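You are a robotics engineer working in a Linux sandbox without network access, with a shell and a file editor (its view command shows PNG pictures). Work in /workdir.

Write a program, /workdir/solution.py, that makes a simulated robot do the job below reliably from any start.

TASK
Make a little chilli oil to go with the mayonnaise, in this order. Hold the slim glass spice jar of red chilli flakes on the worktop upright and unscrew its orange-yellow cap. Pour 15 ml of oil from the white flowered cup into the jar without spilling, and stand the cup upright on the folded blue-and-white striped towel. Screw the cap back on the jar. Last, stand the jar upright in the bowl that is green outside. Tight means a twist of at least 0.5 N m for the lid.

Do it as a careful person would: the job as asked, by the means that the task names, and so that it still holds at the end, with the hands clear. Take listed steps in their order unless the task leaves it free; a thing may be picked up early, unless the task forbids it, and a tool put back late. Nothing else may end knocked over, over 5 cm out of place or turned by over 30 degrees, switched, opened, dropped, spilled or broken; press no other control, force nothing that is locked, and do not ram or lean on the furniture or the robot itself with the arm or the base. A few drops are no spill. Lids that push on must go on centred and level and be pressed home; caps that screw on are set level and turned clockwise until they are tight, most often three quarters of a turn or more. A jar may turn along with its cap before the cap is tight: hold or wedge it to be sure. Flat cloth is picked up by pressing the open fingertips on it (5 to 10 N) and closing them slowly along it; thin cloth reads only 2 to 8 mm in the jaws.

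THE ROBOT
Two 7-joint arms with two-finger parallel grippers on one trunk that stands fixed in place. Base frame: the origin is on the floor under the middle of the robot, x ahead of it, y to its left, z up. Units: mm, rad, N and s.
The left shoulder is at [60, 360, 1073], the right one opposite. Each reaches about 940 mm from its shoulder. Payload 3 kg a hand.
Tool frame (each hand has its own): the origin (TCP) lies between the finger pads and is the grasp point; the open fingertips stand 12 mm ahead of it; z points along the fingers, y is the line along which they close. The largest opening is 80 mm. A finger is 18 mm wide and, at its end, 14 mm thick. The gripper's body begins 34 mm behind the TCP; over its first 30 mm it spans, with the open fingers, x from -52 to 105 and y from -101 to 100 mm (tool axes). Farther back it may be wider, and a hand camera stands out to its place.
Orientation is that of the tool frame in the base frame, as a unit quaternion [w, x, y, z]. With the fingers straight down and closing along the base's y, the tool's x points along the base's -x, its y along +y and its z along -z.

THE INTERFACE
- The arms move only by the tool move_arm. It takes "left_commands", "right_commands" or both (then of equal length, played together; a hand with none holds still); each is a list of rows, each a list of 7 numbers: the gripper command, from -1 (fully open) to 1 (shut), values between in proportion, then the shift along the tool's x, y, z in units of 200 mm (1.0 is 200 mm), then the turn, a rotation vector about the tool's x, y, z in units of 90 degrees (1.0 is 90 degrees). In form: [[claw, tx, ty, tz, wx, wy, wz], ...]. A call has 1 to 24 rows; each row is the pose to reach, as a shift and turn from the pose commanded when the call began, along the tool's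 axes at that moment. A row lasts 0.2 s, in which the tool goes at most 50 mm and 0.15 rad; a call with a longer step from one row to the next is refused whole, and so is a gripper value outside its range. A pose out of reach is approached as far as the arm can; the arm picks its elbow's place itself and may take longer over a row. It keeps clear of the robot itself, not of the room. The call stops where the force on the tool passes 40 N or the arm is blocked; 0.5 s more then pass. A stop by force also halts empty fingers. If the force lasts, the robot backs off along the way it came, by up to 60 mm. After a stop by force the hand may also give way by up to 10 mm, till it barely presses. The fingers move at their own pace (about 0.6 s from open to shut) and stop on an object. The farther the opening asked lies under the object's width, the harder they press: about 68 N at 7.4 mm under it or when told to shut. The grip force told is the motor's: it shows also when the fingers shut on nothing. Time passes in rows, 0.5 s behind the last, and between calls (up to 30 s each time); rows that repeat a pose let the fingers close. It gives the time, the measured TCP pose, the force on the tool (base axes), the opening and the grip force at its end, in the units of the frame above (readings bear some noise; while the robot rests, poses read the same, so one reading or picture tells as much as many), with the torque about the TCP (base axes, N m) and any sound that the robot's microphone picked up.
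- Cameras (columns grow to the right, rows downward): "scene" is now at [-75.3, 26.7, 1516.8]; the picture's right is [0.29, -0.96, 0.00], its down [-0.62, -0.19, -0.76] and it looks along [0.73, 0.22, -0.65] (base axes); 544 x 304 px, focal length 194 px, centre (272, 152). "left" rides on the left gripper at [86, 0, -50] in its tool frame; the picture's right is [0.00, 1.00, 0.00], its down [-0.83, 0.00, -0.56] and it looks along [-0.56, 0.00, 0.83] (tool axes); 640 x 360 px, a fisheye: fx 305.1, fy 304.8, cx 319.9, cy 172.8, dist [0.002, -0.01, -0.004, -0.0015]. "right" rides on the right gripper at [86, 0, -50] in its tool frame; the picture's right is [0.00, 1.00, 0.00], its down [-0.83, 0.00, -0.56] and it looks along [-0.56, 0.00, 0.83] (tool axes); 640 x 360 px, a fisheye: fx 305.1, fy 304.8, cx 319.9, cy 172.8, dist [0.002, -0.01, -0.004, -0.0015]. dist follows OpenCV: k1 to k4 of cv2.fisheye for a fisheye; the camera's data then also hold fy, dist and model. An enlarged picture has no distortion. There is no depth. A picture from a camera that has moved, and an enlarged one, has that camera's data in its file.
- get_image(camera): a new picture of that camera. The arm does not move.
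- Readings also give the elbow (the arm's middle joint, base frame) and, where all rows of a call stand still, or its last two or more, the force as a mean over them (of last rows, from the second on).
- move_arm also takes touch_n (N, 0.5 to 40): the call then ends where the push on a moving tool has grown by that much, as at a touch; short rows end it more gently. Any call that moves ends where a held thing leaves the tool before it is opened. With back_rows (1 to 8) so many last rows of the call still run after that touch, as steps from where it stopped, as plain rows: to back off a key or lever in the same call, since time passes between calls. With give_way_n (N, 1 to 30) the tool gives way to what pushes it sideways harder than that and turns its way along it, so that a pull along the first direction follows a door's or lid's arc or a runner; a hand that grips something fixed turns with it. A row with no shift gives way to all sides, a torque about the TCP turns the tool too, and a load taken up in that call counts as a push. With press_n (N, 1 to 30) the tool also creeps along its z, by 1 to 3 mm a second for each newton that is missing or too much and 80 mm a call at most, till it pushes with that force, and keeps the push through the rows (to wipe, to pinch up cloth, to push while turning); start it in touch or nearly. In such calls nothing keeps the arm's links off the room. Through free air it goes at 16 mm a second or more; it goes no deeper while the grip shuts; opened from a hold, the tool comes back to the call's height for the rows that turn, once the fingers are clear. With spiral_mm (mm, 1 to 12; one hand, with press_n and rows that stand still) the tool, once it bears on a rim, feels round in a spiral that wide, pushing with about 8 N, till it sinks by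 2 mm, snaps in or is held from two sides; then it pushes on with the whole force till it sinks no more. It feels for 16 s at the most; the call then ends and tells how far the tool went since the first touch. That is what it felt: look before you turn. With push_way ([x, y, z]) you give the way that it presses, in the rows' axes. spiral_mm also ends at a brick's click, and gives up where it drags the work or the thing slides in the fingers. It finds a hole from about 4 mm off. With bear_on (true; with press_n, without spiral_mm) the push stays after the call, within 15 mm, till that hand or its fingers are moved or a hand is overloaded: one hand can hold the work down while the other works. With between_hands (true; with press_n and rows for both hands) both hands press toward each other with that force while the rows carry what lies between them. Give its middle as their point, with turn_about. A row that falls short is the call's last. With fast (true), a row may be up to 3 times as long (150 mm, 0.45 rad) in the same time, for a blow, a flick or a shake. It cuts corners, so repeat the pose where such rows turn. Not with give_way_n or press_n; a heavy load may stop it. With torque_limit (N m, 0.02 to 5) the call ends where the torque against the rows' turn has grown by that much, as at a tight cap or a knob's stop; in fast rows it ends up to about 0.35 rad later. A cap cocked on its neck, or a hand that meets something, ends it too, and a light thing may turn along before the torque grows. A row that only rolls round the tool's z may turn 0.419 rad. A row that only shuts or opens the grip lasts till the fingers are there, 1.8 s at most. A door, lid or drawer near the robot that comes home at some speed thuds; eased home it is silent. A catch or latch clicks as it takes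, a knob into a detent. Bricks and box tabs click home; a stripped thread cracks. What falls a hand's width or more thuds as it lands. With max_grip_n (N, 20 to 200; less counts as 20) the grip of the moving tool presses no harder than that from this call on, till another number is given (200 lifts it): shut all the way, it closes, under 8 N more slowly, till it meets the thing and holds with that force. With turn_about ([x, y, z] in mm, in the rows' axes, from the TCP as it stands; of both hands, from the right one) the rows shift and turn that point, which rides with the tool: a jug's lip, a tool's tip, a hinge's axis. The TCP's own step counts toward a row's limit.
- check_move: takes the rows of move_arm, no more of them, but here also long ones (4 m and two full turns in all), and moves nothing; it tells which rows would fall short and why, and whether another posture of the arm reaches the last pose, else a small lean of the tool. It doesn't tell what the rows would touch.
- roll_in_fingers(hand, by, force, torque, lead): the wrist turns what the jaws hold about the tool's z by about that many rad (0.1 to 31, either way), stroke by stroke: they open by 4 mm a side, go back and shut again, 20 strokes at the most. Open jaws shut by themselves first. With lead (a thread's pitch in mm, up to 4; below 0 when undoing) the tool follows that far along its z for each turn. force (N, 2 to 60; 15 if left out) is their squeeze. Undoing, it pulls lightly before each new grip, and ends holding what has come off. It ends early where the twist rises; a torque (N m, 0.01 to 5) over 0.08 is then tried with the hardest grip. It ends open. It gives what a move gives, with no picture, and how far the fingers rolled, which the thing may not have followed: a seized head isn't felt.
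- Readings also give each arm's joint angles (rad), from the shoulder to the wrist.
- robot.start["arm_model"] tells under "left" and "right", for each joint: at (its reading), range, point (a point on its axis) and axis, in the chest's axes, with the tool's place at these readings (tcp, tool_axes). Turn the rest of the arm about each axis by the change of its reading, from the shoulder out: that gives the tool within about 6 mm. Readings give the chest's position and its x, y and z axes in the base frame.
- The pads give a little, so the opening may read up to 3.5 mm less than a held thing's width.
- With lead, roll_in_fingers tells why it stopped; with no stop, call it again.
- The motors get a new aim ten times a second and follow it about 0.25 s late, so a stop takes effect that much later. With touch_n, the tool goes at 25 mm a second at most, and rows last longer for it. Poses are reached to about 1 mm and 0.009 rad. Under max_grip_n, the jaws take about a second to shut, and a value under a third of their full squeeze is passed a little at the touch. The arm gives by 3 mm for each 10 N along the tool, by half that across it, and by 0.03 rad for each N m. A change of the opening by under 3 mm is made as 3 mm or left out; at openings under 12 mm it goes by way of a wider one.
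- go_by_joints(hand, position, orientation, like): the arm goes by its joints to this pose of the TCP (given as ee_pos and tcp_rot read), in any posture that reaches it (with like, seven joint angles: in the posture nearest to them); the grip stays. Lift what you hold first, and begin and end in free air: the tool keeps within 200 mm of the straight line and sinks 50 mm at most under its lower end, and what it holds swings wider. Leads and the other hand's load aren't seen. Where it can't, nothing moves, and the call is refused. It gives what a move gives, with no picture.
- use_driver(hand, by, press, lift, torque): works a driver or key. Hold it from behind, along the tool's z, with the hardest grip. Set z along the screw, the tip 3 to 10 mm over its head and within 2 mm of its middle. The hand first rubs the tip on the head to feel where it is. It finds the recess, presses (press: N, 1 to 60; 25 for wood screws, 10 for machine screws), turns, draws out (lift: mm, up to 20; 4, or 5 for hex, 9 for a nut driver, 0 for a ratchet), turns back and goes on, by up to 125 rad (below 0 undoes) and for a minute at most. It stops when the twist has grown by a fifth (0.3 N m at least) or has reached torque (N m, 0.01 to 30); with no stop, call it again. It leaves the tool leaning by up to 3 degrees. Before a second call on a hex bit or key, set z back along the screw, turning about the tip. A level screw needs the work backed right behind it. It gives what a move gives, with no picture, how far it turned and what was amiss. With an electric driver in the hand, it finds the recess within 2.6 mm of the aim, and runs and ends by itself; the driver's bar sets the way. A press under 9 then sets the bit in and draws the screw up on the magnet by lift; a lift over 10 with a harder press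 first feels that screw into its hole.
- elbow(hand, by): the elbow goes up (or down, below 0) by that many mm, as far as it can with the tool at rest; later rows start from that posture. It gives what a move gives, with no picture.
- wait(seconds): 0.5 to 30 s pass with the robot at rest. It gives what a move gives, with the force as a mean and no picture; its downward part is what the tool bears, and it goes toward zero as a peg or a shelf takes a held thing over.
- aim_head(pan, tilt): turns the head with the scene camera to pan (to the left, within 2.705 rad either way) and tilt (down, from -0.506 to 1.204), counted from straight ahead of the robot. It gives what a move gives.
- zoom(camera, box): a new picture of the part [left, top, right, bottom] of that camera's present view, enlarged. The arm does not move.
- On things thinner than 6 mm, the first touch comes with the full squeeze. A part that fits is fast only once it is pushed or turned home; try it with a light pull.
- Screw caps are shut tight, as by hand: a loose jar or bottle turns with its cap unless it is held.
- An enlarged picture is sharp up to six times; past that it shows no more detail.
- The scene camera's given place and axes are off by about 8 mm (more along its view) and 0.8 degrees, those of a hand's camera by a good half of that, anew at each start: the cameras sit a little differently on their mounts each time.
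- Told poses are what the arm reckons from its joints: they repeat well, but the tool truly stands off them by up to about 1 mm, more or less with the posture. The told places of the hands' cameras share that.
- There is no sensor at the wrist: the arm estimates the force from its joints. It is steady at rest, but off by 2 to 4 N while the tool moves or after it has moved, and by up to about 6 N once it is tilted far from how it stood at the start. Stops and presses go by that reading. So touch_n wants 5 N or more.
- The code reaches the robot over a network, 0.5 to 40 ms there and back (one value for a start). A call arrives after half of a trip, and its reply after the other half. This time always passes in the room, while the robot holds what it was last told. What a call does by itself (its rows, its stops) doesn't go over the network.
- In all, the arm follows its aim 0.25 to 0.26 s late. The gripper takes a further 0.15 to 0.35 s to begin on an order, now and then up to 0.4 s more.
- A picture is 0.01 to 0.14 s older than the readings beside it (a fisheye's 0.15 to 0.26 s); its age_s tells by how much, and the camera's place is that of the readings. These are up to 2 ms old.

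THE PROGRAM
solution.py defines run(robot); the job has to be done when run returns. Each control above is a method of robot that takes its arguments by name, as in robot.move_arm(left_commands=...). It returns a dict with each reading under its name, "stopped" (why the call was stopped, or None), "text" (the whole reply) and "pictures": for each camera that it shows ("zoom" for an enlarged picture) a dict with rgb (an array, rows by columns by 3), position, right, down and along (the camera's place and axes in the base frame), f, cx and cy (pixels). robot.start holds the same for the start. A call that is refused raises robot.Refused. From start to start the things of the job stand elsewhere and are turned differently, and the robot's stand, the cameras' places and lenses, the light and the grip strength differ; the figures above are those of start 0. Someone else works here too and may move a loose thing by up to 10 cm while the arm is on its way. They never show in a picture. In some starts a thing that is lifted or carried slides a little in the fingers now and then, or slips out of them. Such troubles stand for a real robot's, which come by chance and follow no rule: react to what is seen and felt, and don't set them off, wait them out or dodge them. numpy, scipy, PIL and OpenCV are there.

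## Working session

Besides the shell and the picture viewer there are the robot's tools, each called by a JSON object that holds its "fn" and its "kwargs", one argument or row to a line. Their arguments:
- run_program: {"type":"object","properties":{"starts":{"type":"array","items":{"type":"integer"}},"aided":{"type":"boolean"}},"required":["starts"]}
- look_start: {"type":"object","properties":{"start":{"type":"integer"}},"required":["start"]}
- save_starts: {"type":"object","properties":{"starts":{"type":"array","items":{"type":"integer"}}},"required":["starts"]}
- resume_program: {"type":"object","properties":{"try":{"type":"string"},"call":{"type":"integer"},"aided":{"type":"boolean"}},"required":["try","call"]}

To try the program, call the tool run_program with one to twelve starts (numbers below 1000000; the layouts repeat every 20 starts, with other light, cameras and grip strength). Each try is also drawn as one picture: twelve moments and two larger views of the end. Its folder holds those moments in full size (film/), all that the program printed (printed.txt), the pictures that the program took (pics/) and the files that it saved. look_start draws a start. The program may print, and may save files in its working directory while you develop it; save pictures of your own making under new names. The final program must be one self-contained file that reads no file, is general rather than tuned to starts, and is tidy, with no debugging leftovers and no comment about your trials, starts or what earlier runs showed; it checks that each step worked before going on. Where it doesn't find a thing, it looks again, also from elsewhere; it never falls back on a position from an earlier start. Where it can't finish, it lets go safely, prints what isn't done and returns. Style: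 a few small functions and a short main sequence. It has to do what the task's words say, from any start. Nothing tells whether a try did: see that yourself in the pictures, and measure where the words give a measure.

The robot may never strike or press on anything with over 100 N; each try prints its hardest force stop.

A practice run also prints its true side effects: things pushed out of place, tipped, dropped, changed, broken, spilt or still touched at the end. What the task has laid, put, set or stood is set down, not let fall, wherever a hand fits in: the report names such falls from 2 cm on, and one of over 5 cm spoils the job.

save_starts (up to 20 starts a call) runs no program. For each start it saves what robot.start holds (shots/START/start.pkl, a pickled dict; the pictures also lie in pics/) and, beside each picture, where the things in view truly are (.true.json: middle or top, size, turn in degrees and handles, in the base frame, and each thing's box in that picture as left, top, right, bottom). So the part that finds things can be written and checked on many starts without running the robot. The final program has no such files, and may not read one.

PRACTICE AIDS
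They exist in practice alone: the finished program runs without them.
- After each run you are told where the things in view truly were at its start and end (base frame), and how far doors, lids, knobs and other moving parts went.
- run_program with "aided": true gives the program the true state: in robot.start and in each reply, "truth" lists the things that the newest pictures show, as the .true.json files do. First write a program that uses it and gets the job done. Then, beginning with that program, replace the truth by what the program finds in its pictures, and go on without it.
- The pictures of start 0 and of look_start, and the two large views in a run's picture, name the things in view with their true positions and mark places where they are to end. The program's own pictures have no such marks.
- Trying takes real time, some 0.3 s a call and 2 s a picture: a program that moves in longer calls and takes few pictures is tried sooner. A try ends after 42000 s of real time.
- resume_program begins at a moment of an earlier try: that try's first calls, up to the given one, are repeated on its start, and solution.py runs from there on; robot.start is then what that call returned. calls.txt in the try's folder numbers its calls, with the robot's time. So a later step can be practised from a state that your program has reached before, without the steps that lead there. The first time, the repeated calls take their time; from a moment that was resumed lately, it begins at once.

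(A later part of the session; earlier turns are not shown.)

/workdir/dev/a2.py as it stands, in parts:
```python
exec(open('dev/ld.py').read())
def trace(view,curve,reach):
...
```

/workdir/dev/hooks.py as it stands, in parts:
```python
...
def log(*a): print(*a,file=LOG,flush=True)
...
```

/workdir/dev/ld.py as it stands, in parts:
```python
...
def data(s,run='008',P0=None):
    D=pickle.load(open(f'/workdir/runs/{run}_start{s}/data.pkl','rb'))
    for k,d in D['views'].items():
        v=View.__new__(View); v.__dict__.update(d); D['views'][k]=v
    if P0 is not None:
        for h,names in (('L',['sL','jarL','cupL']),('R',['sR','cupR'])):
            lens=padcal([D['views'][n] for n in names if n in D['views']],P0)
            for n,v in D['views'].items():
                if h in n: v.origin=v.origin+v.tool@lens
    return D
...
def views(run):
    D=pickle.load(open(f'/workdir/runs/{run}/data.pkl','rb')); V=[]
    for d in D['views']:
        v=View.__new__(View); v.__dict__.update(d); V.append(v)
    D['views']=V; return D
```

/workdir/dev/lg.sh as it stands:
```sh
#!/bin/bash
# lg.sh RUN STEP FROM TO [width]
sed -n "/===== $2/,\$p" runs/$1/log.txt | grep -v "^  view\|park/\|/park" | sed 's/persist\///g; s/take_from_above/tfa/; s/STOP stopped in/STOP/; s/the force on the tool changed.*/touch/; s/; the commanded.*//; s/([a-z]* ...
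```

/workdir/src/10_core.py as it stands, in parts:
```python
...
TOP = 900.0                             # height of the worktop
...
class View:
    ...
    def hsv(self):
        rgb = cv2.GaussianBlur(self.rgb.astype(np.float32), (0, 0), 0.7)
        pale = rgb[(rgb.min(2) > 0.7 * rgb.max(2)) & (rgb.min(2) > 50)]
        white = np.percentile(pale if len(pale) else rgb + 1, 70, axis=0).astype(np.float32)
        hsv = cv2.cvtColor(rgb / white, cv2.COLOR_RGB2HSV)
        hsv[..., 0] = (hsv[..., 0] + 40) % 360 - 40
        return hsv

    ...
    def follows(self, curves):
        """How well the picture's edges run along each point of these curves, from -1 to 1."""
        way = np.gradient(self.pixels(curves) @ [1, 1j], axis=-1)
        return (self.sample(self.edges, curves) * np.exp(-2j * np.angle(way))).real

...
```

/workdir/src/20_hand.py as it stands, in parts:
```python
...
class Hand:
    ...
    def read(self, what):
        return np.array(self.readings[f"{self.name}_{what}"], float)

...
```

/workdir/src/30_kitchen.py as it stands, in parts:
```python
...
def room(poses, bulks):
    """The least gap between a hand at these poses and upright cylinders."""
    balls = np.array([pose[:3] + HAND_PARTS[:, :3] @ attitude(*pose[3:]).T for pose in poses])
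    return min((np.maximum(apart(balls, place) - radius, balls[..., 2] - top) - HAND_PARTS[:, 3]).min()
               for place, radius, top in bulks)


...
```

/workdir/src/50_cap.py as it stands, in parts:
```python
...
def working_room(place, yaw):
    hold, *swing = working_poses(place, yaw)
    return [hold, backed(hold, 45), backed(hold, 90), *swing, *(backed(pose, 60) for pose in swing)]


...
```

View /tmp/m.png

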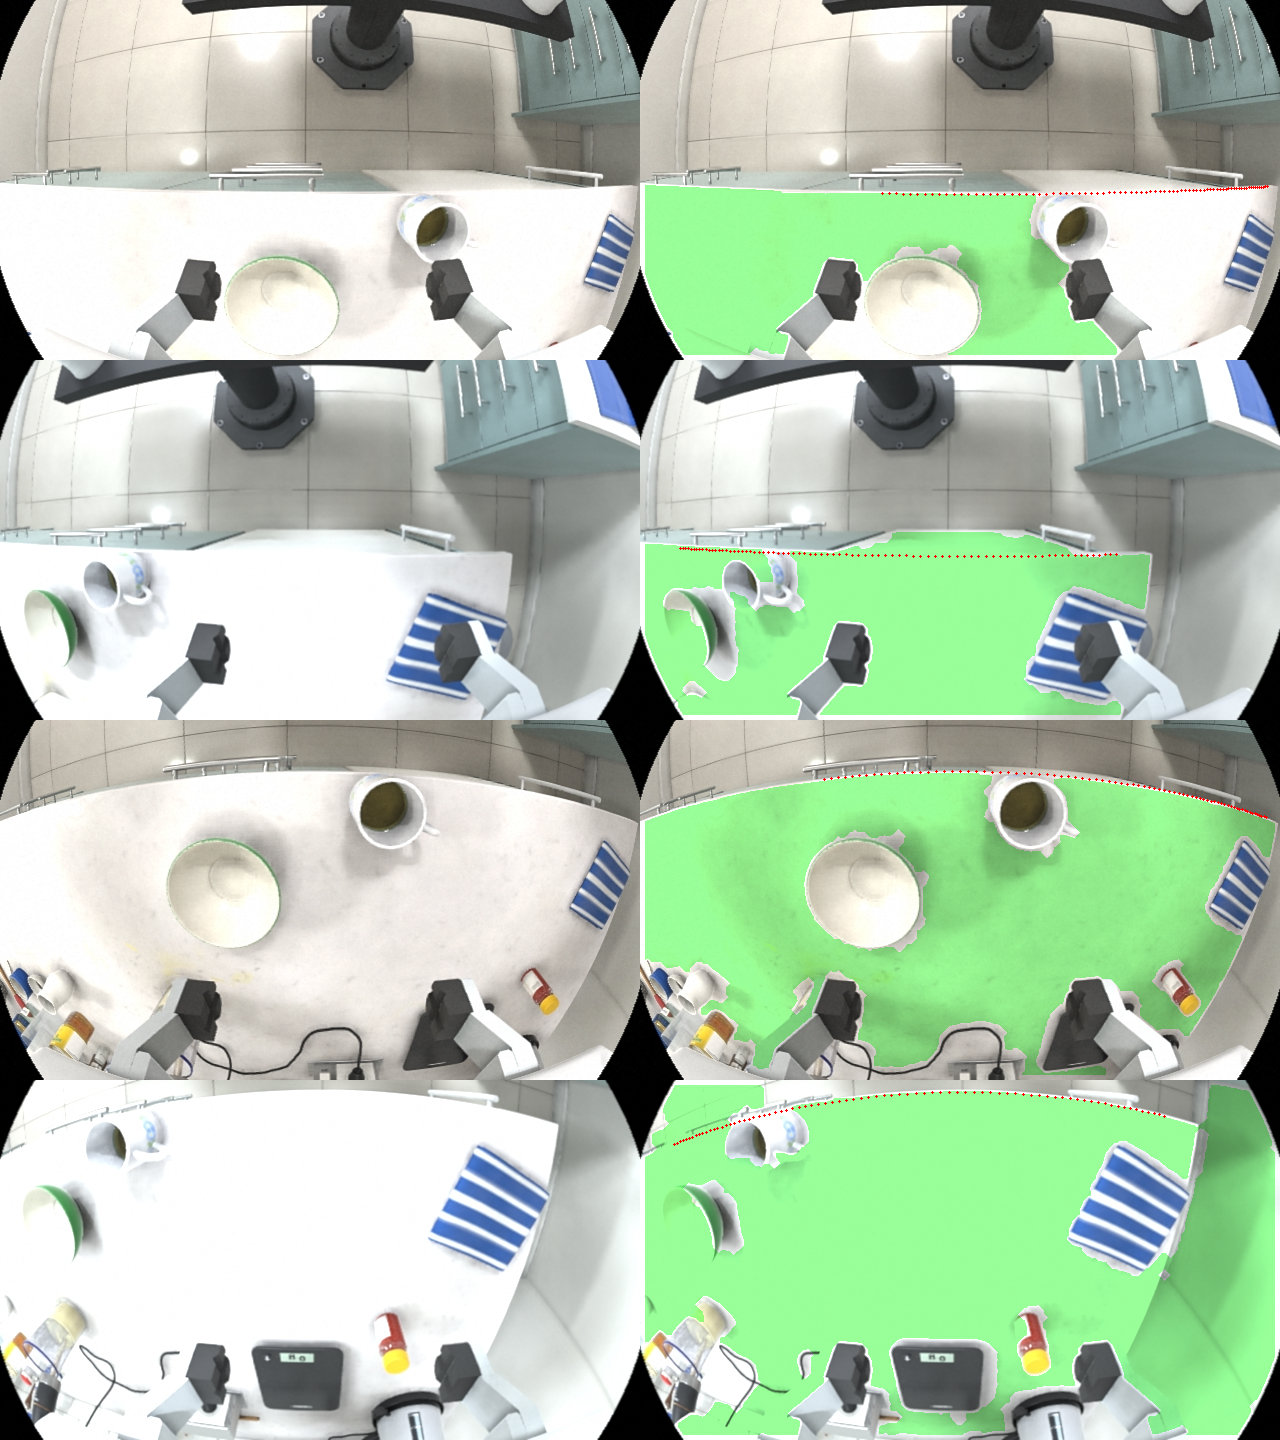

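```bash
cd /workdir; cat > /tmp/a.py <<'E'
exec(open('dev/ld.py').read())
import os
def lines(V):
    ys=np.arange(-300,301,10.)
    xs=np.arange(270,640,2.); sl=np.arange(-0.1,0.101,0.01)
    L=np.stack(np.broadcast_arrays(xs[:,None,None]+sl[None,:,None]*ys,ys,TOP),-1)
    S=np.array([v.follows(L).mean(-1) for v in V])
    return xs,sl,S
for r in sorted(glob.glob('runs/02[23]*'))+sorted(glob.glob('runs/017*')):
    if not os.path.exists(r+'/data.pkl'): continue
    V=views(r[5:])['views'][:4]
    xs,sl,S=lines(V)
    T=S.mean(0); p=T.max(1)
    pk=[i for i in np.argsort(-p) if p[i]==p[max(i-5,0):i+6].max()][:3]
    print(r[5:],[ (int(xs[i]),round(sl[T[i].argmax()],2),round(p[i],2),S[:,i,T[i].argmax()].round(1).tolist()) for i in pk].__str__().replace('np.float64',''))
v=views('023_start100')['views'][6]
for u in((330,88),(330,100),(310,95),(350,92),(330,125)): print(v.rgb[u[1],u[0]],v.hsv[u[1],u[0]])
print(v.lens,[w.lens for w in views('023_start100')['views'][:8]])
E
python3 /tmp/a.py
```

```text
022_start0 [(548, (-0.0), (0.89), [0.9, 0.9, 0.9, 0.9]), (276, (-0.0), (0.38), [0.7, 0.8, 0.0, 0.0]), (516, (0.02), (0.35), [0.6, 0.4, 0.0, 0.3])]
022_start1 [(276, (-0.0), (0.42), [0.9, 0.8, 0.0, 0.0]), (298, (-0.0), (0.35), [0.7, 0.7, 0.0, 0.0]), (552, (0.1), (0.12), [0.1, 0.1, 0.1, 0.2])]
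022_start13 [(276, (-0.01), (0.42), [0.9, 0.8, 0.0, 0.0]), (350, (-0.0), (0.39), [0.9, 0.7, 0.0, 0.0]), (560, (-0.04), (0.13), [0.1, 0.1, 0.1, 0.2])]
022_start17 [(278, (-0.0), (0.41), [0.8, 0.8, 0.0, 0.0]), (302, (-0.0), (0.34), [0.8, 0.6, 0.0, 0.0]), (610, (0.06), (0.08), [0.1, 0.0, 0.1, 0.1])]
022_start7 [(350, (-0.0), (0.45), [0.9, 0.9, 0.0, 0.0]), (276, (-0.0), (0.4), [0.9, 0.7, 0.0, 0.0]), (558, (-0.05), (0.11), [0.0, 0.1, 0.1, 0.1])]
022_start9 [(276, (-0.0), (0.42), [0.9, 0.8, 0.0, 0.0]), (352, (-0.0), (0.38), [0.7, 0.8, 0.0, 0.0]), (428, (0.06), (0.06), [0.1, 0.2, 0.0, 0.0])]
023_start100 [(546, (0.01), (0.61), [0.8, 0.5, 0.7, 0.6]), (276, (-0.0), (0.36), [0.8, 0.7, 0.0, 0.0]), (516, (-0.01), (0.33), [0.7, 0.7, -0.0, -0.0])]
023_start102 [(500, (-0.0), (0.71), [0.9, 0.7, 1.0, 0.3]), (276, (-0.0), (0.39), [0.8, 0.8, 0.0, 0.0]), (444, (-0.0), (0.29), [0.6, 0.5, 0.1, 0.0])]
023_start103 [(500, (-0.0), (0.53), [1.0, 0.2, 0.9, 0.0]), (446, (-0.0), (0.34), [0.6, 0.6, 0.1, 0.0]), (278, (-0.01), (0.21), [0.7, 0.2, 0.0, 0.0])]
023_start104 [(550, (-0.0), (0.93), [0.9, 0.9, 1.0, 0.9]), (278, (0.01), (0.39), [0.7, 0.8, 0.0, 0.0]), (524, (0.06), (0.31), [0.6, 0.3, 0.2, 0.2])]
023_start105 [(500, (-0.0), (0.76), [1.0, 0.9, 0.9, 0.3]), (280, (-0.0), (0.35), [0.8, 0.7, 0.0, 0.0]), (442, (-0.0), (0.17), [-0.1, 0.8, 0.0, 0.0])]
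023_start106 [(398, (-0.0), (0.42), [0.9, 0.8, 0.0, 0.0]), (278, (0.01), (0.42), [0.8, 0.9, 0.0, 0.0]), (350, (-0.0), (0.11), [0.3, 0.2, 0.0, 0.0])]
023_start108 [(498, (-0.0), (0.71), [1.0, 0.9, 0.7, 0.3]), (276, (-0.0), (0.37), [0.7, 0.8, 0.0, 0.0]), (446, (-0.0), (0.3), [0.6, 0.5, 0.0, 0.0])]
023_start110 [(352, (-0.0), (0.43), [0.9, 0.8, 0.0, 0.0]), (280, (-0.0), (0.4), [0.8, 0.8, 0.0, 0.0]), (498, (0.09), (0.08), [0.1, 0.1, 0.1, -0.0])]
017_start0 [(548, (-0.0), (0.89), [0.9, 0.8, 0.9, 0.9]), (462, (-0.0), (0.39), [0.6, 0.8, 0.1, 0.0]), (276, (-0.0), (0.37), [0.7, 0.8, 0.0, 0.0])]
017_start1 [(276, (-0.0), (0.42), [0.9, 0.8, 0.0, 0.0]), (298, (-0.0), (0.34), [0.7, 0.6, 0.0, 0.0]), (554, (0.1), (0.13), [0.1, 0.1, 0.2, 0.2])]
017_start14 [(400, (-0.0), (0.47), [1.0, 0.9, 0.0, 0.0]), (280, (-0.01), (0.39), [0.8, 0.8, 0.0, 0.0]), (590, (-0.06), (0.16), [0.1, 0.1, 0.2, 0.2])]
017_start17 [(280, (-0.0), (0.41), [0.8, 0.8, 0.0, 0.0]), (302, (-0.0), (0.35), [0.8, 0.6, 0.0, 0.0]), (610, (0.06), (0.08), [0.1, 0.0, 0.1, 0.1])]
017_start7 [(350, (-0.0), (0.42), [0.9, 0.8, 0.0, 0.0]), (278, (-0.0), (0.39), [0.8, 0.8, 0.0, 0.0]), (558, (-0.05), (0.11), [0.0, 0.1, 0.1, 0.1])]
017_start9 [(278, (-0.0), (0.42), [0.8, 0.9, 0.0, 0.0]), (352, (-0.0), (0.37), [0.7, 0.8, 0.0, 0.0]), (428, (0.06), (0.07), [0.1, 0.2, 0.0, 0.0])]
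[255 255 174] [60.05  0.32  1.  ]
[255 255 168] [60.06  0.34  1.  ]
[254 254 113] [60.13  0.56  1.  ]
[255 255 255] [4.09 0.   1.  ]
[199 163  56] [45.06  0.72  0.78]
[ 7.68 -5.84 -5.44] [array([ 5.16, -1.72, -5.35]), array([ 7.03, -5.47, -4.83]), array([ 4.53, -2.16, -5.57]), array([ 7.45, -5.26, -5.  ]), array([ 7.37, -5.55, -5.36]), array([ 7.68, -5.84, -5.44]), array([ 7.68, -5.84, -5.44]), array([ 4.86, -1.95, -4.97])]
```

```bash
cd /workdir; dev/lg.sh 023_start102 open_jar 1 75 130 | grep -v "survey/travel"; cat runs/023_start102/printed.txt
```

```text
===== open_jar
19.5 l sight/travel/_sounds [546.1 -77.4 1088.7 109.9 0.1] op 80.0 F [0. -1.4 0.1] Mz 0.09 
20.8 l sight/travel/_sounds [545.1 -78.1 1031. 110. -0.1] op 80.0 F [0.5 -0.8 1.1] Mz 0.13 
 spot cup 1 [545.1 -77.6 985. ] 80.0 err -0.2 -0.7
22.1 l shift/tfa/take/grip/_sounds [545.1 -78.1 1031.1 110. -0.1] op 80.0 F [0.5 -0.8 1.1] Mz 0.14 
23.4 l tfa/take/_sounds [544.2 -77.9 1006.1 110. -0.1] op 80.0 F [1.6 -0.7 0.1] Mz 0.12 
25.7 l tfa/take/_sounds [545.5 -77. 970.9 110.4 0.2] op 80.0 F [0.7 -1.2 1.1] Mz 0.16 {'touch_n': 12} 
27.3 l shift/tfa/take/grip/_sounds [545.4 -76.9 970.8 110.4 0.2] op 74.8 F [1.3 -1.1 1.2] Mz 0.17 
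28.7 l shift/carry/_sounds [544.8 -77.9 995.5 109.8 0.1] op 74.8 F [0.2 -0.8 -3.3] Mz 0.01 
34.0 l shift/carry/_sounds [559.5 299.9 996.7 120. 0. ] op 74.8 F [0.5 -1.4 -2.9] Mz 0.04 
34.7 l shift/carry/_sounds [560.7 299.8 995.8 119.9 0. ] op 74.8 F [0. -1.5 -2.7] Mz 0.06 
36.4 l shift/set_down/_sounds [559.9 299.9 976.2 119.9 0. ] op 74.8 F [-0.3 -0.1 -0.9] Mz 0.24 {'touch_n': 10} 
38.8 l shift/set_down/_sounds [560.2 299.9 970.6 120.4 0.1] op 74.8 F [0.1 -0.5 -0.9] Mz 0.21 {'touch_n': 6} STOP row 9 touch
39.7 l move_cup_aside/shift/let_go/grip/_sounds [560.3 299.9 970.7 120.4 0. ] op 80.0 F [0. -0.5 1.7] Mz 0.22 
41.4 l shift/let_go/_sounds [559.8 300. 1030.7 120.4 0. ] op 80.0 F [0.6 -2.3 -0.5] Mz -0.08 
42.1 l move_cup_aside/shift/let_go/grip/_sounds [559.8 300. 1030.5 120.4 0. ] op 80.0 F [0.7 -2.3 -0.6] Mz -0.07 
 spot cup 1 [559.8 298.8 985. ] 80.0 err -0.6 -0.3
50.2 l sight/travel/_sounds [811.3 265.6 1091.1 173. 0.1] op 80.0 F [0.1 -1. 0. ] Mz 0.04 
51.3 l sight/travel/_sounds [811.8 266.3 1055.9 172.7 -0.1] op 80.0 F [0.2 -1.1 0.3] Mz 0.01 
 spot jar 1 [812.2 266.8 994. ] tight err -0.4 -1.1
52.5 l shift/tfa/take/grip/_sounds [811.8 266.3 1056. 172.7 -0.1] op 52.9 F [0.1 -1.1 0.3] Mz 0.01 
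53.9 l tfa/take/_sounds [811.6 267.1 1031.1 172.7 -0.1] op 52.9 F [0.6 -0.8 0.8] Mz 0.11 
56.2 l tfa/take/_sounds [812.6 266.2 996.2 173. -0.1] op 52.9 F [-1.2 -1.5 1.4] Mz 0.24 {'touch_n': 12} 
57.8 l shift/tfa/take/grip/_sounds [812.6 266.3 996.2 173. -0.1] op 39.1 F [-1.2 -1.2 1.2] Mz 0.23 
59.2 l shift/carry/_sounds [812.4 266.5 1020.3 173. -0.1] op 39.1 F [0.2 -0.4 -1.8] Mz -0.18 
64.5 l shift/carry/_sounds [659.4 -79.4 1021.7 143.8 0.3] op 39.1 F [0.1 -0.9 -2. ] Mz 0.08 
65.2 l shift/carry/_sounds [659.5 -80.5 1021.4 143.9 0.4] op 39.1 F [-0.1 -1.2 -1.6] Mz 0.12 
67.0 l shift/set_down/_sounds [660.2 -79.8 1001.2 143.4 -0.4] op 38.9 F [-0.7 -1.2 -1. ] Mz 0.21 {'touch_n': 10} 
69.3 l shift/set_down/_sounds [660.6 -79.9 996.4 143.7 -0.3] op 38.9 F [-0.4 -1.2 0.9] Mz 0.0 {'touch_n': 6} STOP row 9 touch
70.4 l clear_work_spot/shift/let_go/grip/_sounds [660.6 -80. 996.4 143.7 -0.3] op 52.9 F [-0.4 -1.4 0.8] Mz -0.01 
72.3 l shift/let_go/_sounds [660. -79.6 1056.1 143.7 -0.3] op 52.9 F [0.3 -1.3 0.2] Mz -0.1 
73.5 l clear_work_spot/shift/let_go/grip/_sounds [660. -79.7 1056.2 143.7 -0.3] op 79.8 F [0.2 -1.2 0.2] Mz -0.11 
 spot jar 1 [661.3 -79.8 994. ] tight err -1.3 -1.3
 spot jar 4 [659.4 -79.1 994. ] tight err 1.6 -1.0
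 spot cap 4 [712.9 -170.8 909. ] err -51.6 -93.0
 spot towel 4 [612.1 158.8 917. ] err 0.9 -2.2
 spot cup 4 [559.8 295.8 985. ] 338.0 err -0.0 -3.7
 spot bowl 4 [608.6 -265.5 968. ] err 2.4 -1.5
101.5 r sight/travel/_sounds [661.3 -80.1 1090.7 205. -0.4] op 80.0 F [0.9 0.6 0.9] Mz 0.08 
102.7 r sight/travel/_sounds [658.8 -79.5 1056.2 205. -0. ] op 80.0 F [2. 0.2 -1.5] Mz 0.0 
 spot jar 1 [661.1 -77.9 994. ] tight err -0.1 0.1
103.9 r shift/tfa/take/grip/_sounds [658.7 -79.5 1056.2 205. -0. ] op 52.9 F [2. 0.2 -1.4] Mz -0.01 
105.2 r tfa/take/_sounds [660.9 -77.8 1030.7 205.4 0.2] op 52.9 F [0.4 -0.4 -0.4] Mz 0.0 
107.6 r tfa/take/_sounds [661.1 -77.8 995.8 205. -0.2] op 52.9 F [1.8 -1.4 1.2] Mz 0.15 {'touch_n': 12} 
108.7 r shift/tfa/take/grip/_sounds [661.1 -77.9 995.9 205. -0.2] op 38.9 F [1.9 -1.6 1.3] Mz 0.12 
110.0 r shift/carry/_sounds [661.3 -77.8 1021.5 204.8 0.5] op 0.0 F [0.1 -0.3 -1.9] Mz -0.05 STOP row 4 the held thing left the to
111.1 r clear_hands/let_go/grip/_sounds [661.3 -77.8 1021.5 204.8 0.4] op 14.0 F [0.1 -0.3 -1.7] Mz -0.04 
113.1 r clear_hands/let_go/_sounds [661.4 -77.4 1081.5 205. 0.3] op 14.0 F [0.3 -1.1 -1.1] Mz -0.03 
114.4 r clear_hands/let_go/grip/_sounds [661.4 -77.4 1081.5 205. 0.3] op 79.6 F [0.1 -1.1 -1.1] Mz -0.04 
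 spot jar 4 [659.3 -80.1 994. ] tight err 1.7 -1.1
 spot cap 4 NOT 
 spot towel 4 [612.2 158.7 917. ] err 0.8 -2.3
 spot cup 4 [559.9 295.6 985. ] 92.0 err -0.2 -3.8
 spot bowl 4 [609.2 -265.5 968. ] err 1.8 -1.6
140.3 r sight/travel/_sounds [660.3 -80.8 1090. 204.8 -0.1] op 79.6 F [-0.4 0.4 -1.8] Mz 0.18 
141.5 r sight/travel/_sounds [659.5 -80.7 1056.1 204.8 -0.1] op 79.6 F [1.3 0.9 0.4] Mz 0.0 
 spot jar 1 [660.8 -78.9 994. ] tight err 0.1 0.1
142.7 r shift/tfa/take/grip/_sounds [659.3 -80.3 1056.3 204.8 0.1] op 52.4 F [0.2 1.3 -0.8] Mz 0.01 
144.1 r tfa/take/_sounds [660.5 -79.3 1031.1 205.3 -0.1] op 52.4 F [3.2 0.6 0.6] Mz 0.05 
146.4 r tfa/take/_sounds [661. -79.1 996.3 204.8 -0. ] op 52.4 F [1.8 0.2 -1.8] Mz 0.01 {'touch_n': 12} 
148.0 r shift/tfa/take/grip/_sounds [660.9 -79. 996.3 204.8 -0.1] op 38.9 F [1.7 0.3 -1.8] Mz 0.02 
149.3 r shift/carry/_sounds [660.7 -78.4 1020.3 205.3 0.1] op 38.9 F [0.9 3.1 -1.8] Mz 0.07 
151.7 r shift/carry/_sounds [560.3 -80.7 1021.6 208.9 0.1] op 38.9 F [2. 2. -3.5] Mz 0.1 
153.4 r shift/set_down/_sounds [559.4 -79.5 1000.9 209.4 0.1] op 38.9 F [1. -1.1 -3. ] Mz -0.04 {'touch_n': 10} 
155.6 r shift/set_down/_sounds [560.4 -80. 996.1 209.4 0.1] op 38.9 F [2.3 0.9 0.5] Mz -0.09 {'touch_n': 6} STOP row 8 touch
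156.7 r clear_work_spot/shift/let_go/grip/_sounds [560.4 -80. 996.1 209.4 0.1] op 52.9 F [2.4 1. 0.4] Mz -0.11 
158.5 r shift/let_go/_sounds [560.4 -79.5 1056.4 209.4 0.1] op 52.9 F [0.5 -0.6 -1.5] Mz 0.03 
open_jar: there is no room for the hands at the jar
open_jar: the jar slipped or met something
open_jar: there is no room for the hands at the jar
open_jar: there is no room for the hands at the jar
open_jar: there is no room for the hands at the jar
t 206 depths None
Not done: open jar, pour oil, stand cup on towel, shut jar, stand jar in bowl
```

```bash
cd /workdir; cat runs/023_start110/printed.txt; dev/lg.sh 023_start110 open_jar 1 120 150 | grep -v "survey/travel" | grep -n "unscrew\|spot\|regrip" | head -50
```

```text
open_jar: the cap does not turn
t 639 depths [24.87, 24.92, 20.09]
All done.
4: spot cup 1 [532.9 -14.6 985. ] 254.0 err 1.2 -0.6
17: spot cup 1 [380.4 -101.6 985. ] 252.0 err -1.3 0.4
20: spot jar 1 [672.9 234. 994. ] tight err -0.1 -1.0
29:72.4 l clear_work_spot/shift/let_go/grip/_sounds [540.2 79.4 996.7 149.5 0.1] op 52.7 F [-1.4 0.8 -1. ] Mz 0.17 
31:75.1 l clear_work_spot/shift/let_go/grip/_sounds [540. 80.4 1057.1 149.6 0.3] op 79.7 F [-0.4 0.2 -0.3] Mz -0.1 
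32: spot jar 1 [539.6 80.3 994. ] tight err 0.0 -0.9
35: spot jar 1 [539.1 80.9 994. ] tight err -0.2 0.9
41: spot jar 1 [542.3 83.1 994. ] tight err -2.0 -2.4
48:112.3 r open_jar/unscrew/_sounds [540.1 83.4 998.4 306. -50. ] op 38.9 F [-5.1 0.3 1.4] Mz -0.03 
49:114.2 r open_jar/unscrew/regrip/grip/_sounds [539.3 82.6 998.6 306. -50. ] op 48.9 F [-0.5 1. 0.2] Mz 0.0 
50:117.4 r unscrew/regrip/_sounds [545.5 84.4 998. 240. -50.3] op 48.9 F [0.5 2.2 2. ] Mz -0.07 
51:119.0 r open_jar/unscrew/regrip/grip/_sounds [544.4 84.5 998.1 240. -50.4] op 38.9 F [0.6 4.4 1.8] Mz -0.02 
52:123.0 r open_jar/unscrew/_sounds [540.2 84.7 999. 305.9 -50.3] op 38.9 F [-7.1 2.6 5.7] Mz 0.09 
53:125.2 r open_jar/unscrew/regrip/grip/_sounds [538.5 85.3 998.7 305.9 -50.2] op 48.9 F [0.2 -0.2 2. ] Mz 0.1 
54:128.4 r unscrew/regrip/_sounds [546.8 80.6 999. 240. -50. ] op 48.9 F [0.8 1.1 1.9] Mz 0.01 
55:130.0 r open_jar/unscrew/regrip/grip/_sounds [544.5 82.1 998.9 240.4 -49.8] op 38.9 F [-4.4 4.3 5.1] Mz 0.03 
56:134.0 r open_jar/unscrew/_sounds [541.4 83.3 999.8 305.7 -50.4] op 38.9 F [-8.8 1.1 6.3] Mz 0.06 
57:136.2 r open_jar/unscrew/regrip/grip/_sounds [540. 84. 999.9 305.7 -50.2] op 48.9 F [-0.6 0.6 1. ] Mz 0.06 
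58:139.3 r unscrew/regrip/_sounds [546.6 80.3 998.4 239.8 -49.8] op 48.9 F [0.6 1.5 1.9] Mz 0.0 
59:140.8 r open_jar/unscrew/regrip/grip/_sounds [544.5 82.2 998.3 240. -49.8] op 38.9 F [-2.5 4.8 1.7] Mz 0.1 
60:144.8 r open_jar/unscrew/_sounds [542. 83.4 999.3 306.2 -50.1] op 38.9 F [-10.2 1. 2.4] Mz -0.12 
61:147.2 r open_jar/unscrew/regrip/grip/_sounds [539.6 83.5 999.5 306.1 -50. ] op 48.9 F [-1.8 -0.6 1.1] Mz -0.06 
62:150.4 r unscrew/regrip/_sounds [547. 80.6 1000.6 239.7 -49.7] op 48.9 F [-0.3 2.4 1.2] Mz -0.03 
63:152.0 r open_jar/unscrew/regrip/grip/_sounds [545.2 82.7 1000.5 240.1 -49.8] op 39.2 F [-4.6 3.4 1.6] Mz 0.01 
64:156.0 r open_jar/unscrew/_sounds [541.4 83.5 1001.3 305.7 -49.9] op 39.2 F [-8.9 2.3 5.6] Mz -0.07 
65:158.4 r open_jar/unscrew/regrip/grip/_sounds [539.6 83.7 1001.1 305.7 -49.9] op 49.1 F [0. 0.8 3.2] Mz 0.01 
66:161.5 r unscrew/regrip/_sounds [547.1 80.7 999.8 240.3 -50. ] op 49.1 F [1.5 1.5 1.9] Mz -0.06 
67:163.1 r open_jar/unscrew/regrip/grip/_sounds [544.7 82.6 999.9 240.5 -49.9] op 38.9 F [-3.2 3.7 3.2] Mz 0.03 
68:167.2 r open_jar/unscrew/_sounds [550.6 71.6 1000.6 305. -48.4] op 38.6 F [-0.8 0.5 1.4] Mz 0.11 STOP row 17 the held thing left the tool
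75: spot jar 4 [563.4 51.9 998. ] loose err -1.4 -2.1
76: spot cap 4 NOT 
77: spot towel 4 [563.5 408.8 917. ] err 1.5 -6.2
78: spot cup 4 [381.8 -103.4 985. ] 88.0 err -2.4 -2.7
79: spot bowl 4 [472.4 -434.4 968. ] err -2.4 -5.4
82: spot jar 1 [561.3 55.5 998. ] loose err -1.5 0.7
84: spot jar 1 [561.2 54.9 998. ] loose err -0.9 0.8
90: spot jar 1 [565.1 56.2 998. ] loose err -2.8 -1.4
92: spot jar 1 [565.3 56.5 998. ] loose err -3.1 -1.5
99:241.6 r open_jar/unscrew/_sounds [563.8 57.2 998.1 286.3 -50.1] op 39.2 F [-2.9 1.5 2.8] Mz 0.08 
100:242.8 r open_jar/unscrew/regrip/grip/_sounds [564.9 56.7 997.8 286.3 -50.1] op 49.1 F [-0.4 0.9 1.6] Mz 0.09 
101:245.9 r unscrew/regrip/_sounds [565.7 57.2 998.1 219.6 -50. ] op 49.1 F [0.4 3.1 1.4] Mz -0.24 
102:247.6 r open_jar/unscrew/regrip/grip/_sounds [565.9 56.5 998.1 219.6 -50. ] op 38.6 F [1.4 2.4 1.3] Mz -0.15 
103:251.5 r open_jar/unscrew/_sounds [563. 56.8 998.7 286.2 -49.8] op 38.6 F [-3.6 2.3 1.5] Mz -0.02 
104:252.5 r open_jar/unscrew/regrip/grip/_sounds [564.5 56.7 998.9 286.3 -49.8] op 48.6 F [-0.3 0.6 1.7] Mz 0.08 
105:255.6 r unscrew/regrip/_sounds [565.8 56.7 998.9 219.9 -50.3] op 48.6 F [0.2 2.3 -0.5] Mz -0.02 
106:257.2 r open_jar/unscrew/regrip/grip/_sounds [565.8 56.6 999. 219.9 -50.2] op 38.9 F [1.2 2.6 0.4] Mz -0.05 
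107:261.2 r open_jar/unscrew/_sounds [563.1 56.9 999.1 286.1 -50.2] op 38.9 F [-5.9 2.9 3.4] Mz -0.06 
108:263.2 r open_jar/unscrew/regrip/grip/_sounds [562.6 56.9 999.1 286. -50.2] op 48.9 F [-1.8 1.4 2.3] Mz -0.02 
109:266.3 r unscrew/regrip/_sounds [567.8 56.4 999.8 219.9 -50. ] op 48.9 F [1. 0.9 1.5] Mz -0.06 
110:267.9 r open_jar/unscrew/regrip/grip/_sounds [567.3 56.4 1000. 220.1 -50.2] op 38.9 F [0.7 2.3 1.9] Mz -0.03 
```

```bash
cd /workdir; dev/lg.sh 023_start110 open_jar 1 140 170 | grep -v "survey/travel" | sed -n '33,48p;66,75p'; sed -n '/===== shut_jar/,$p' runs/023_start110/log.txt | grep -c tighten; dev/lg.sh 023_start110 shut_jar 1 140 150 | grep "tighten" | tail -14; grep -n "held thing left" -r runs/02[23]*/log.txt | cut -c1-260
```

```text
85.2 l sight/travel/_sounds [507.5 168.1 1090.1 290. 84. ] op 79.7 F [-0.7 -0.4 -0.5] Mz 0.14 
86.9 l sight/travel/_sounds [508.1 167.9 972. 290. 84.1] op 79.7 F [-0.4 -0.4 -2. ] Mz 0.21 
 spot jar 1 [539.1 80.9 994. ] tight err -0.2 0.9
88.2 l open_jar/grip_jar_and_cap/take/grip/_sounds [508. 167.9 972.1 290. 84.1] op 52.7 F [-0.6 -0.4 -2. ] Mz 0.23 
90.1 l grip_jar_and_cap/take/_sounds [526. 117.6 966.4 290.1 84.2] op 52.7 F [-0.5 0.2 -2.1] Mz 0.13 
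92.5 l grip_jar_and_cap/take/_sounds [538.1 84.5 963.4 290. 84. ] op 52.7 F [0.6 1.6 -2. ] Mz -0.15 {'touch_n': 12} 
94.1 l open_jar/grip_jar_and_cap/take/grip/_sounds [538.1 84.5 963.5 290. 84. ] op 42.1 F [0.7 1.5 -1.8] Mz -0.17 
98.0 r sight/travel/_sounds [542.5 11. 1090.3 273. -24.9] op 79.9 F [-0.3 -0.2 1.6] Mz -0.13 
 spot jar 1 [542.3 83.1 994. ] tight err -2.0 -2.4
99.3 r open_jar/grip_jar_and_cap/take/grip/_sounds [542.6 10.9 1090.3 272.9 -24.9] op 52.9 F [-0.3 -0.2 1.6] Mz -0.12 
101.7 r take/travel/_sounds [519.6 42.7 1089.2 240.2 -50.1] op 52.9 F [1.3 3. 2.3] Mz -0.01 
103.0 r take/travel/_sounds [519.5 43.8 1036.5 240.2 -50.1] op 52.9 F [1. 1.7 1.6] Mz -0.06 
104.3 r grip_jar_and_cap/take/_sounds [528.6 59.8 1019.7 239.7 -49.7] op 52.9 F [1.1 2.3 1.2] Mz 0.14 
106.7 r grip_jar_and_cap/take/_sounds [542.7 82.6 997.5 240.2 -50. ] op 52.9 F [0.2 1.5 1.6] Mz -0.1 {'touch_n': 12} 
108.3 r open_jar/grip_jar_and_cap/take/grip/_sounds [542.6 82.6 997.6 240.2 -50. ] op 38.9 F [0.2 1.5 1.8] Mz -0.09 
112.3 r open_jar/unscrew/_sounds [540.1 83.4 998.4 306. -50. ] op 38.9 F [-5.1 0.3 1.4] Mz -0.03 
161.5 r unscrew/regrip/_sounds [547.1 80.7 999.8 240.3 -50. ] op 49.1 F [1.5 1.5 1.9] Mz -0.06 
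163.1 r open_jar/unscrew/regrip/grip/_sounds [544.7 82.6 999.9 240.5 -49.9] op 38.9 F [-3.2 3.7 3.2] Mz 0.03 
167.2 r open_jar/unscrew/_sounds [550.6 71.6 1000.6 305. -48.4] op 38.6 F [-0.8 0.5 1.4] Mz 0.11 STOP row 17 the held thing left the tool
168.3 r clear_hands/let_go/grip/_sounds [550.5 71.7 1000.6 305. -48.5] op 52.7 F [-0.6 0.9 1.5] Mz 0.1 
170.1 r clear_hands/let_go/_sounds [576.7 34.9 1040.5 305. -48.5] op 52.7 F [-1.5 0.6 1.4] Mz 0.06 
171.4 r clear_hands/let_go/grip/_sounds [576.4 34.8 1040.2 305.1 -48.3] op 79.7 F [-0.7 -0.6 1.6] Mz 0.04 
172.6 l clear_hands/let_go/grip/_sounds [537.3 92.7 962.4 290.8 83.8] op 14.0 F [0.6 -0.7 -1.1] Mz 0.09 
174.3 l clear_hands/let_go/_sounds [516.1 148.1 968.8 290.8 83.8] op 14.0 F [-0.5 -0.4 -1.9] Mz 0.14 
176.1 l clear_hands/let_go/grip/_sounds [516.1 148. 968.8 290.8 83.8] op 79.9 F [-0.4 -0.3 -2. ] Mz 0.12 
 spot jar 4 [563.4 51.9 998. ] loose err -1.4 -2.1
45
560.6 r tighten/regrip/_sounds [556.1 54.4 997.8 315.8 -49.8] op 48.6 F [-0.5 -0.2 1. ] Mz 0.0 
562.3 r shut_jar/tighten/regrip/grip/_sounds [556.1 54.6 997.9 315.9 -50. ] op 38.9 F [-2.4 -2. 1.8] Mz 0.04 
563.6 r shut_jar/tighten/_sounds [556.2 54.6 997.8 307.9 -50.1] op 38.9 F [-3.1 -2.1 2.1] Mz 0.04 
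565.0 r shut_jar/tighten/_sounds [556.2 54.6 997.7 299.6 -50. ] op 38.9 F [-1.8 -1.4 1.1] Mz 0.04 
566.3 r shut_jar/tighten/_sounds [556.4 54.4 997.6 291.2 -50. ] op 38.9 F [-3.2 -2.8 0.8] Mz 0.03 
567.6 r shut_jar/tighten/_sounds [556.2 54. 997.3 283. -49.9] op 38.9 F [-1. -0.9 0.9] Mz 0.13 
569.0 r shut_jar/tighten/_sounds [556.4 54.3 997.2 274.9 -50. ] op 38.9 F [-1.3 -0.9 0.8] Mz 0.09 
570.3 r shut_jar/tighten/_sounds [556.5 54.1 997.1 266.7 -50. ] op 38.9 F [-1.4 -1.4 0.7] Mz 0.36 
571.7 r shut_jar/tighten/_sounds [556.5 54.2 997.1 259.1 -50. ] op 38.9 F [-0.3 -1.3 1.6] Mz 0.63 
573.0 r shut_jar/tighten/_sounds [556.3 53.8 997. 251. -49.9] op 38.9 F [0.1 0.5 0.6] Mz 0.76 
574.1 r shut_jar/tighten/regrip/grip/_sounds [556.2 55.1 997.1 250. -49.9] op 48.9 F [1.1 1.2 1.5] Mz 0.02 
577.3 r tighten/regrip/_sounds [556.4 54.6 997.1 315.9 -50. ] op 48.9 F [0.5 -0.3 0.7] Mz 0.0 
578.4 r shut_jar/tighten/regrip/grip/_sounds [556.2 54.1 996.8 315.9 -50. ] op 38.6 F [-1.2 -1.9 1.7] Mz 0.01 
579.8 r shut_jar/tighten/_sounds [555.2 54.2 997.2 309.3 -50. ] op 38.6 F [-3.5 -3.1 2.5] Mz 0.84 
runs/023_start102/log.txt:83:110.0 r shift/carry/_sounds [ 661.3  -77.8 1021.5  204.8    0.5] op 0.0 F [ 0.1 -0.3 -1.9] Mz -0.05  STOP stopped in row 4 (right hand): the held thing left the tool; the commanded pose is now the measured one ['stopped in row 4 (r
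runs/023_start105/log.txt:26:28.6 l shift/carry/_sounds [ 751.8  126.3 1020.8  161.1    0. ] op 0.0 F [ 0.6 -0.1 -0.6] Mz -0.04  STOP stopped in row 4 (left hand): the held thing left the tool; the commanded pose is now the measured one ['stopped in row 4 (lef
runs/023_start105/log.txt:57:71.2 l shift/carry/_sounds [ 601.7  104.6 1022.4  154.6    0. ] op 9.5 F [ 0.6 -0.8 -1. ] Mz -0.12  STOP stopped in row 10 (left hand): the held thing left the tool; the commanded pose is now the measured one ['stopped in row 10 (l
runs/023_start110/log.txt:94:167.2 r open_jar/unscrew/_sounds [ 550.6   71.6 1000.6  305.   -48.4] op 38.6 F [-0.8  0.5  1.4] Mz 0.11  STOP stopped in row 17 (left hand): the held thing left the tool; the commanded pose is now the measured one ['stopped in row
```

```bash
cd /workdir; cat > /tmp/a.py <<'E'
import re,glob,numpy as np
np.set_printoptions(precision=1,suppress=True,linewidth=200)
for f in sorted(glob.glob('runs/02[23]*/log.txt')):
    L=open(f).read().split('\n'); last=None; out=[]
    for i,l in enumerate(L):
        if l.startswith('  spot jar 1'): last=l
        if 'grip_jar_and_cap/take/grip' in l and last: out.append(l.split()[1]+' '+last.split('err')[-1].strip()); last=None
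    P=[np.array(re.search(r'\[(.*?)\]',l).group(1).split(),float)[:2] for l in L if ' unscrew/regrip/_sounds' in l]
    S=[np.array(re.search(r'\[(.*?)\]',l).group(1).split(),float)[:2] for l in L if 'grip_jar_and_cap/take/grip' in l and ' r ' in l]
    F=[np.linalg.norm(np.array(re.search(r'F \[(.*?)\]',l).group(1).split(),float)) for l in L if 'open_jar/unscrew/_sounds' in l]
    if P: print(f[5:-8],out,'regrip off',np.linalg.norm(np.array(P[:5])-S[1],axis=1),'F',np.array(F[:6]))
E
python3 /tmp/a.py
```

```text
022_start1 ['l 1.7 1.0', 'r -1.1 -0.9', 'l 0.1 1.8', 'r 1.5 0.6'] regrip off [1.6 1.  1.2 0.9 0.7] F [3.3 3.9 2.9 2.9 2.  3.3]
022_start13 ['l 1.3 0.0', 'r -1.2 0.2', 'l -0.2 0.1', 'r -0.7 0.1'] regrip off [0.8 0.7 0.6 0.8 0.4] F [5.6 5.7 6.3 5.5 5.9 6. ]
022_start17 ['l -0.1 0.1', 'r -1.6 -1.2', 'l -0.8 0.1', 'r -0.8 -0.7'] regrip off [2.7 3.3 4.4 4.3 3. ] F [3.5 6.5 4.7 4.2 5.8 6.7]
022_start7 ['l -0.0 0.1', 'r -2.3 0.3', 'l -0.9 0.5', 'r 2.2 -0.4'] regrip off [1.2 0.5 1.4 0.5 0.3] F [4.9 4.7 4.5 2.6 2.5 2.6]
022_start9 ['l 0.4 -0.3', 'r 1.2 -1.1', 'l -1.8 -0.4', 'r 0.8 -1.2'] regrip off [0.7 0.2 0.8 0.7 0.6] F [5.3 4.3 6.3 6.6 4.3 3.8]
023_start103 ['l 4.2 -0.4', 'r -0.8 -0.9', 'l 2.1 0.8', 'r 0.8 -1.0'] regrip off [1.2 0.6 0.7 1.2 0.1] F [5.4 4.2 5.1 3.7 2.9 4.3]
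023_start104 ['l 0.8 0.3', 'r -0.4 -0.2', 'l 0.0 0.6', 'r 0.5 -0.5'] regrip off [0.6 0.3 0.6 0.1 0.4] F [0.7 1.8 0.5 1.9 1.2 3.5]
023_start105 ['l -1.6 -0.1', 'r -2.4 -0.5', 'l -2.2 1.1', 'r 0.0 0.3'] regrip off [2.5 2.5 3.1 3.6 2.6] F [4.6 4.4 7.1 4.2 7.6 2.3]
023_start106 ['l 1.1 0.8', 'r 1.0 -0.9', 'l -0.6 1.1', 'r 2.7 0.1'] regrip off [0.5 1.4 1.4 0.5 0.4] F [2.4 6.7 4.8 3.4 2.1 1.9]
023_start108 ['l 2.0 0.8', 'r -1.0 -0.4', 'l 0.7 0.4', 'r 0.4 -0.5'] regrip off [1.2 0.2 0.4 0.2 0.5] F [2.2 3.2 3.  3.3 3.  2.5]
023_start110 ['l -0.2 0.9', 'r -2.0 -2.4', 'l -0.9 0.8', 'r -3.1 -1.5', 'l -0.9 1.1', 'r -0.9 -1.3'] regrip off [3.4 4.7 4.6 4.8 4.9] F [ 5.3  9.5 10.9 10.5 10.8  1.7]
```

```bash
cd /workdir; cat > /tmp/a.py <<'E'
exec(open('dev/ld.py').read())
towel=np.array([613,161,917.]); bowl=np.array([611,-264,968.])
fixed=[(bowl,76,968),(towel,72,1002)]
print('     ',np.arange(540,720,20))
for y in range(-140,60,20):
    row=[]
    for x in range(540,720,20):
        r={yaw:room(working_room(np.array([x,y,900.]),yaw),fixed) for yaw in (240,250,260,270,280,290,300,310)}
        b=max(r,key=r.get); row.append('%3d@%d'%(r[b],b))
    print('%4d'%y,' '.join(row))
for yaw in (280,290,300):
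  for p in ((560,-80),(560,-60),(560,-40)):
    P=working_room(np.array([*p,900.]),yaw); print(yaw,p,'hold-towel',room(P[:3],fixed[1:]).round(),'swing-bowl',room(P[3:],fixed[:1]).round(), 'hold-cup(560,300)',room(P[:3],[(np.array([560,300,0]),72,985)]).round())
E
python3 /tmp/a.py
```

```text
      [540 560 580 600 620 640 660 680 700]
-140 -31@280 -31@290 -31@240 -31@240 -31@240 -31@240 -31@240 -31@240 -24@310
-120 -31@280 -31@290 -31@240 -31@240 -31@240 -31@240 -31@240 -30@310 -21@240
-100 -14@290 -19@290 -26@310 -27@310 -25@300 -29@240 -25@310 -19@240  -7@240
 -80   1@300  -5@310  -6@310  -8@310 -15@310 -16@240  -7@240  -1@240   7@240
 -60   7@310   6@310  -9@310 -23@310 -33@310 -34@240 -22@240  -7@240   7@240
 -40   7@310  -5@310 -21@310 -37@310 -43@240 -43@240 -35@240 -18@240   0@240
 -20  -4@310 -20@310 -33@310 -43@300 -43@240 -43@240 -43@240 -25@240 -10@240
   0 -15@310 -31@310 -48@310 -48@300 -48@240 -48@240 -48@240 -38@240 -20@240
  20 -30@310 -42@310 -48@290 -48@300 -48@310 -48@240 -48@240 -46@240 -27@240
  40 -41@310 -53@290 -53@300 -53@310 -52@310 -53@240 -52@250 -48@260 -41@240
280 (560, -80) hold-towel -48.0 swing-bowl -4.0 hold-cup(560,300) -57.0
280 (560, -60) hold-towel -50.0 swing-bowl 7.0 hold-cup(560,300) -60.0
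280 (560, -40) hold-towel -48.0 swing-bowl 7.0 hold-cup(560,300) -62.0
290 (560, -80) hold-towel -15.0 swing-bowl -3.0 hold-cup(560,300) -11.0
290 (560, -60) hold-towel -33.0 swing-bowl 7.0 hold-cup(560,300) -19.0
290 (560, -40) hold-towel -44.0 swing-bowl 7.0 hold-cup(560,300) -25.0
300 (560, -80) hold-towel -3.0 swing-bowl -7.0 hold-cup(560,300) 48.0
300 (560, -60) hold-towel -18.0 swing-bowl 7.0 hold-cup(560,300) 38.0
300 (560, -40) hold-towel -31.0 swing-bowl 7.0 hold-cup(560,300) 28.0
```

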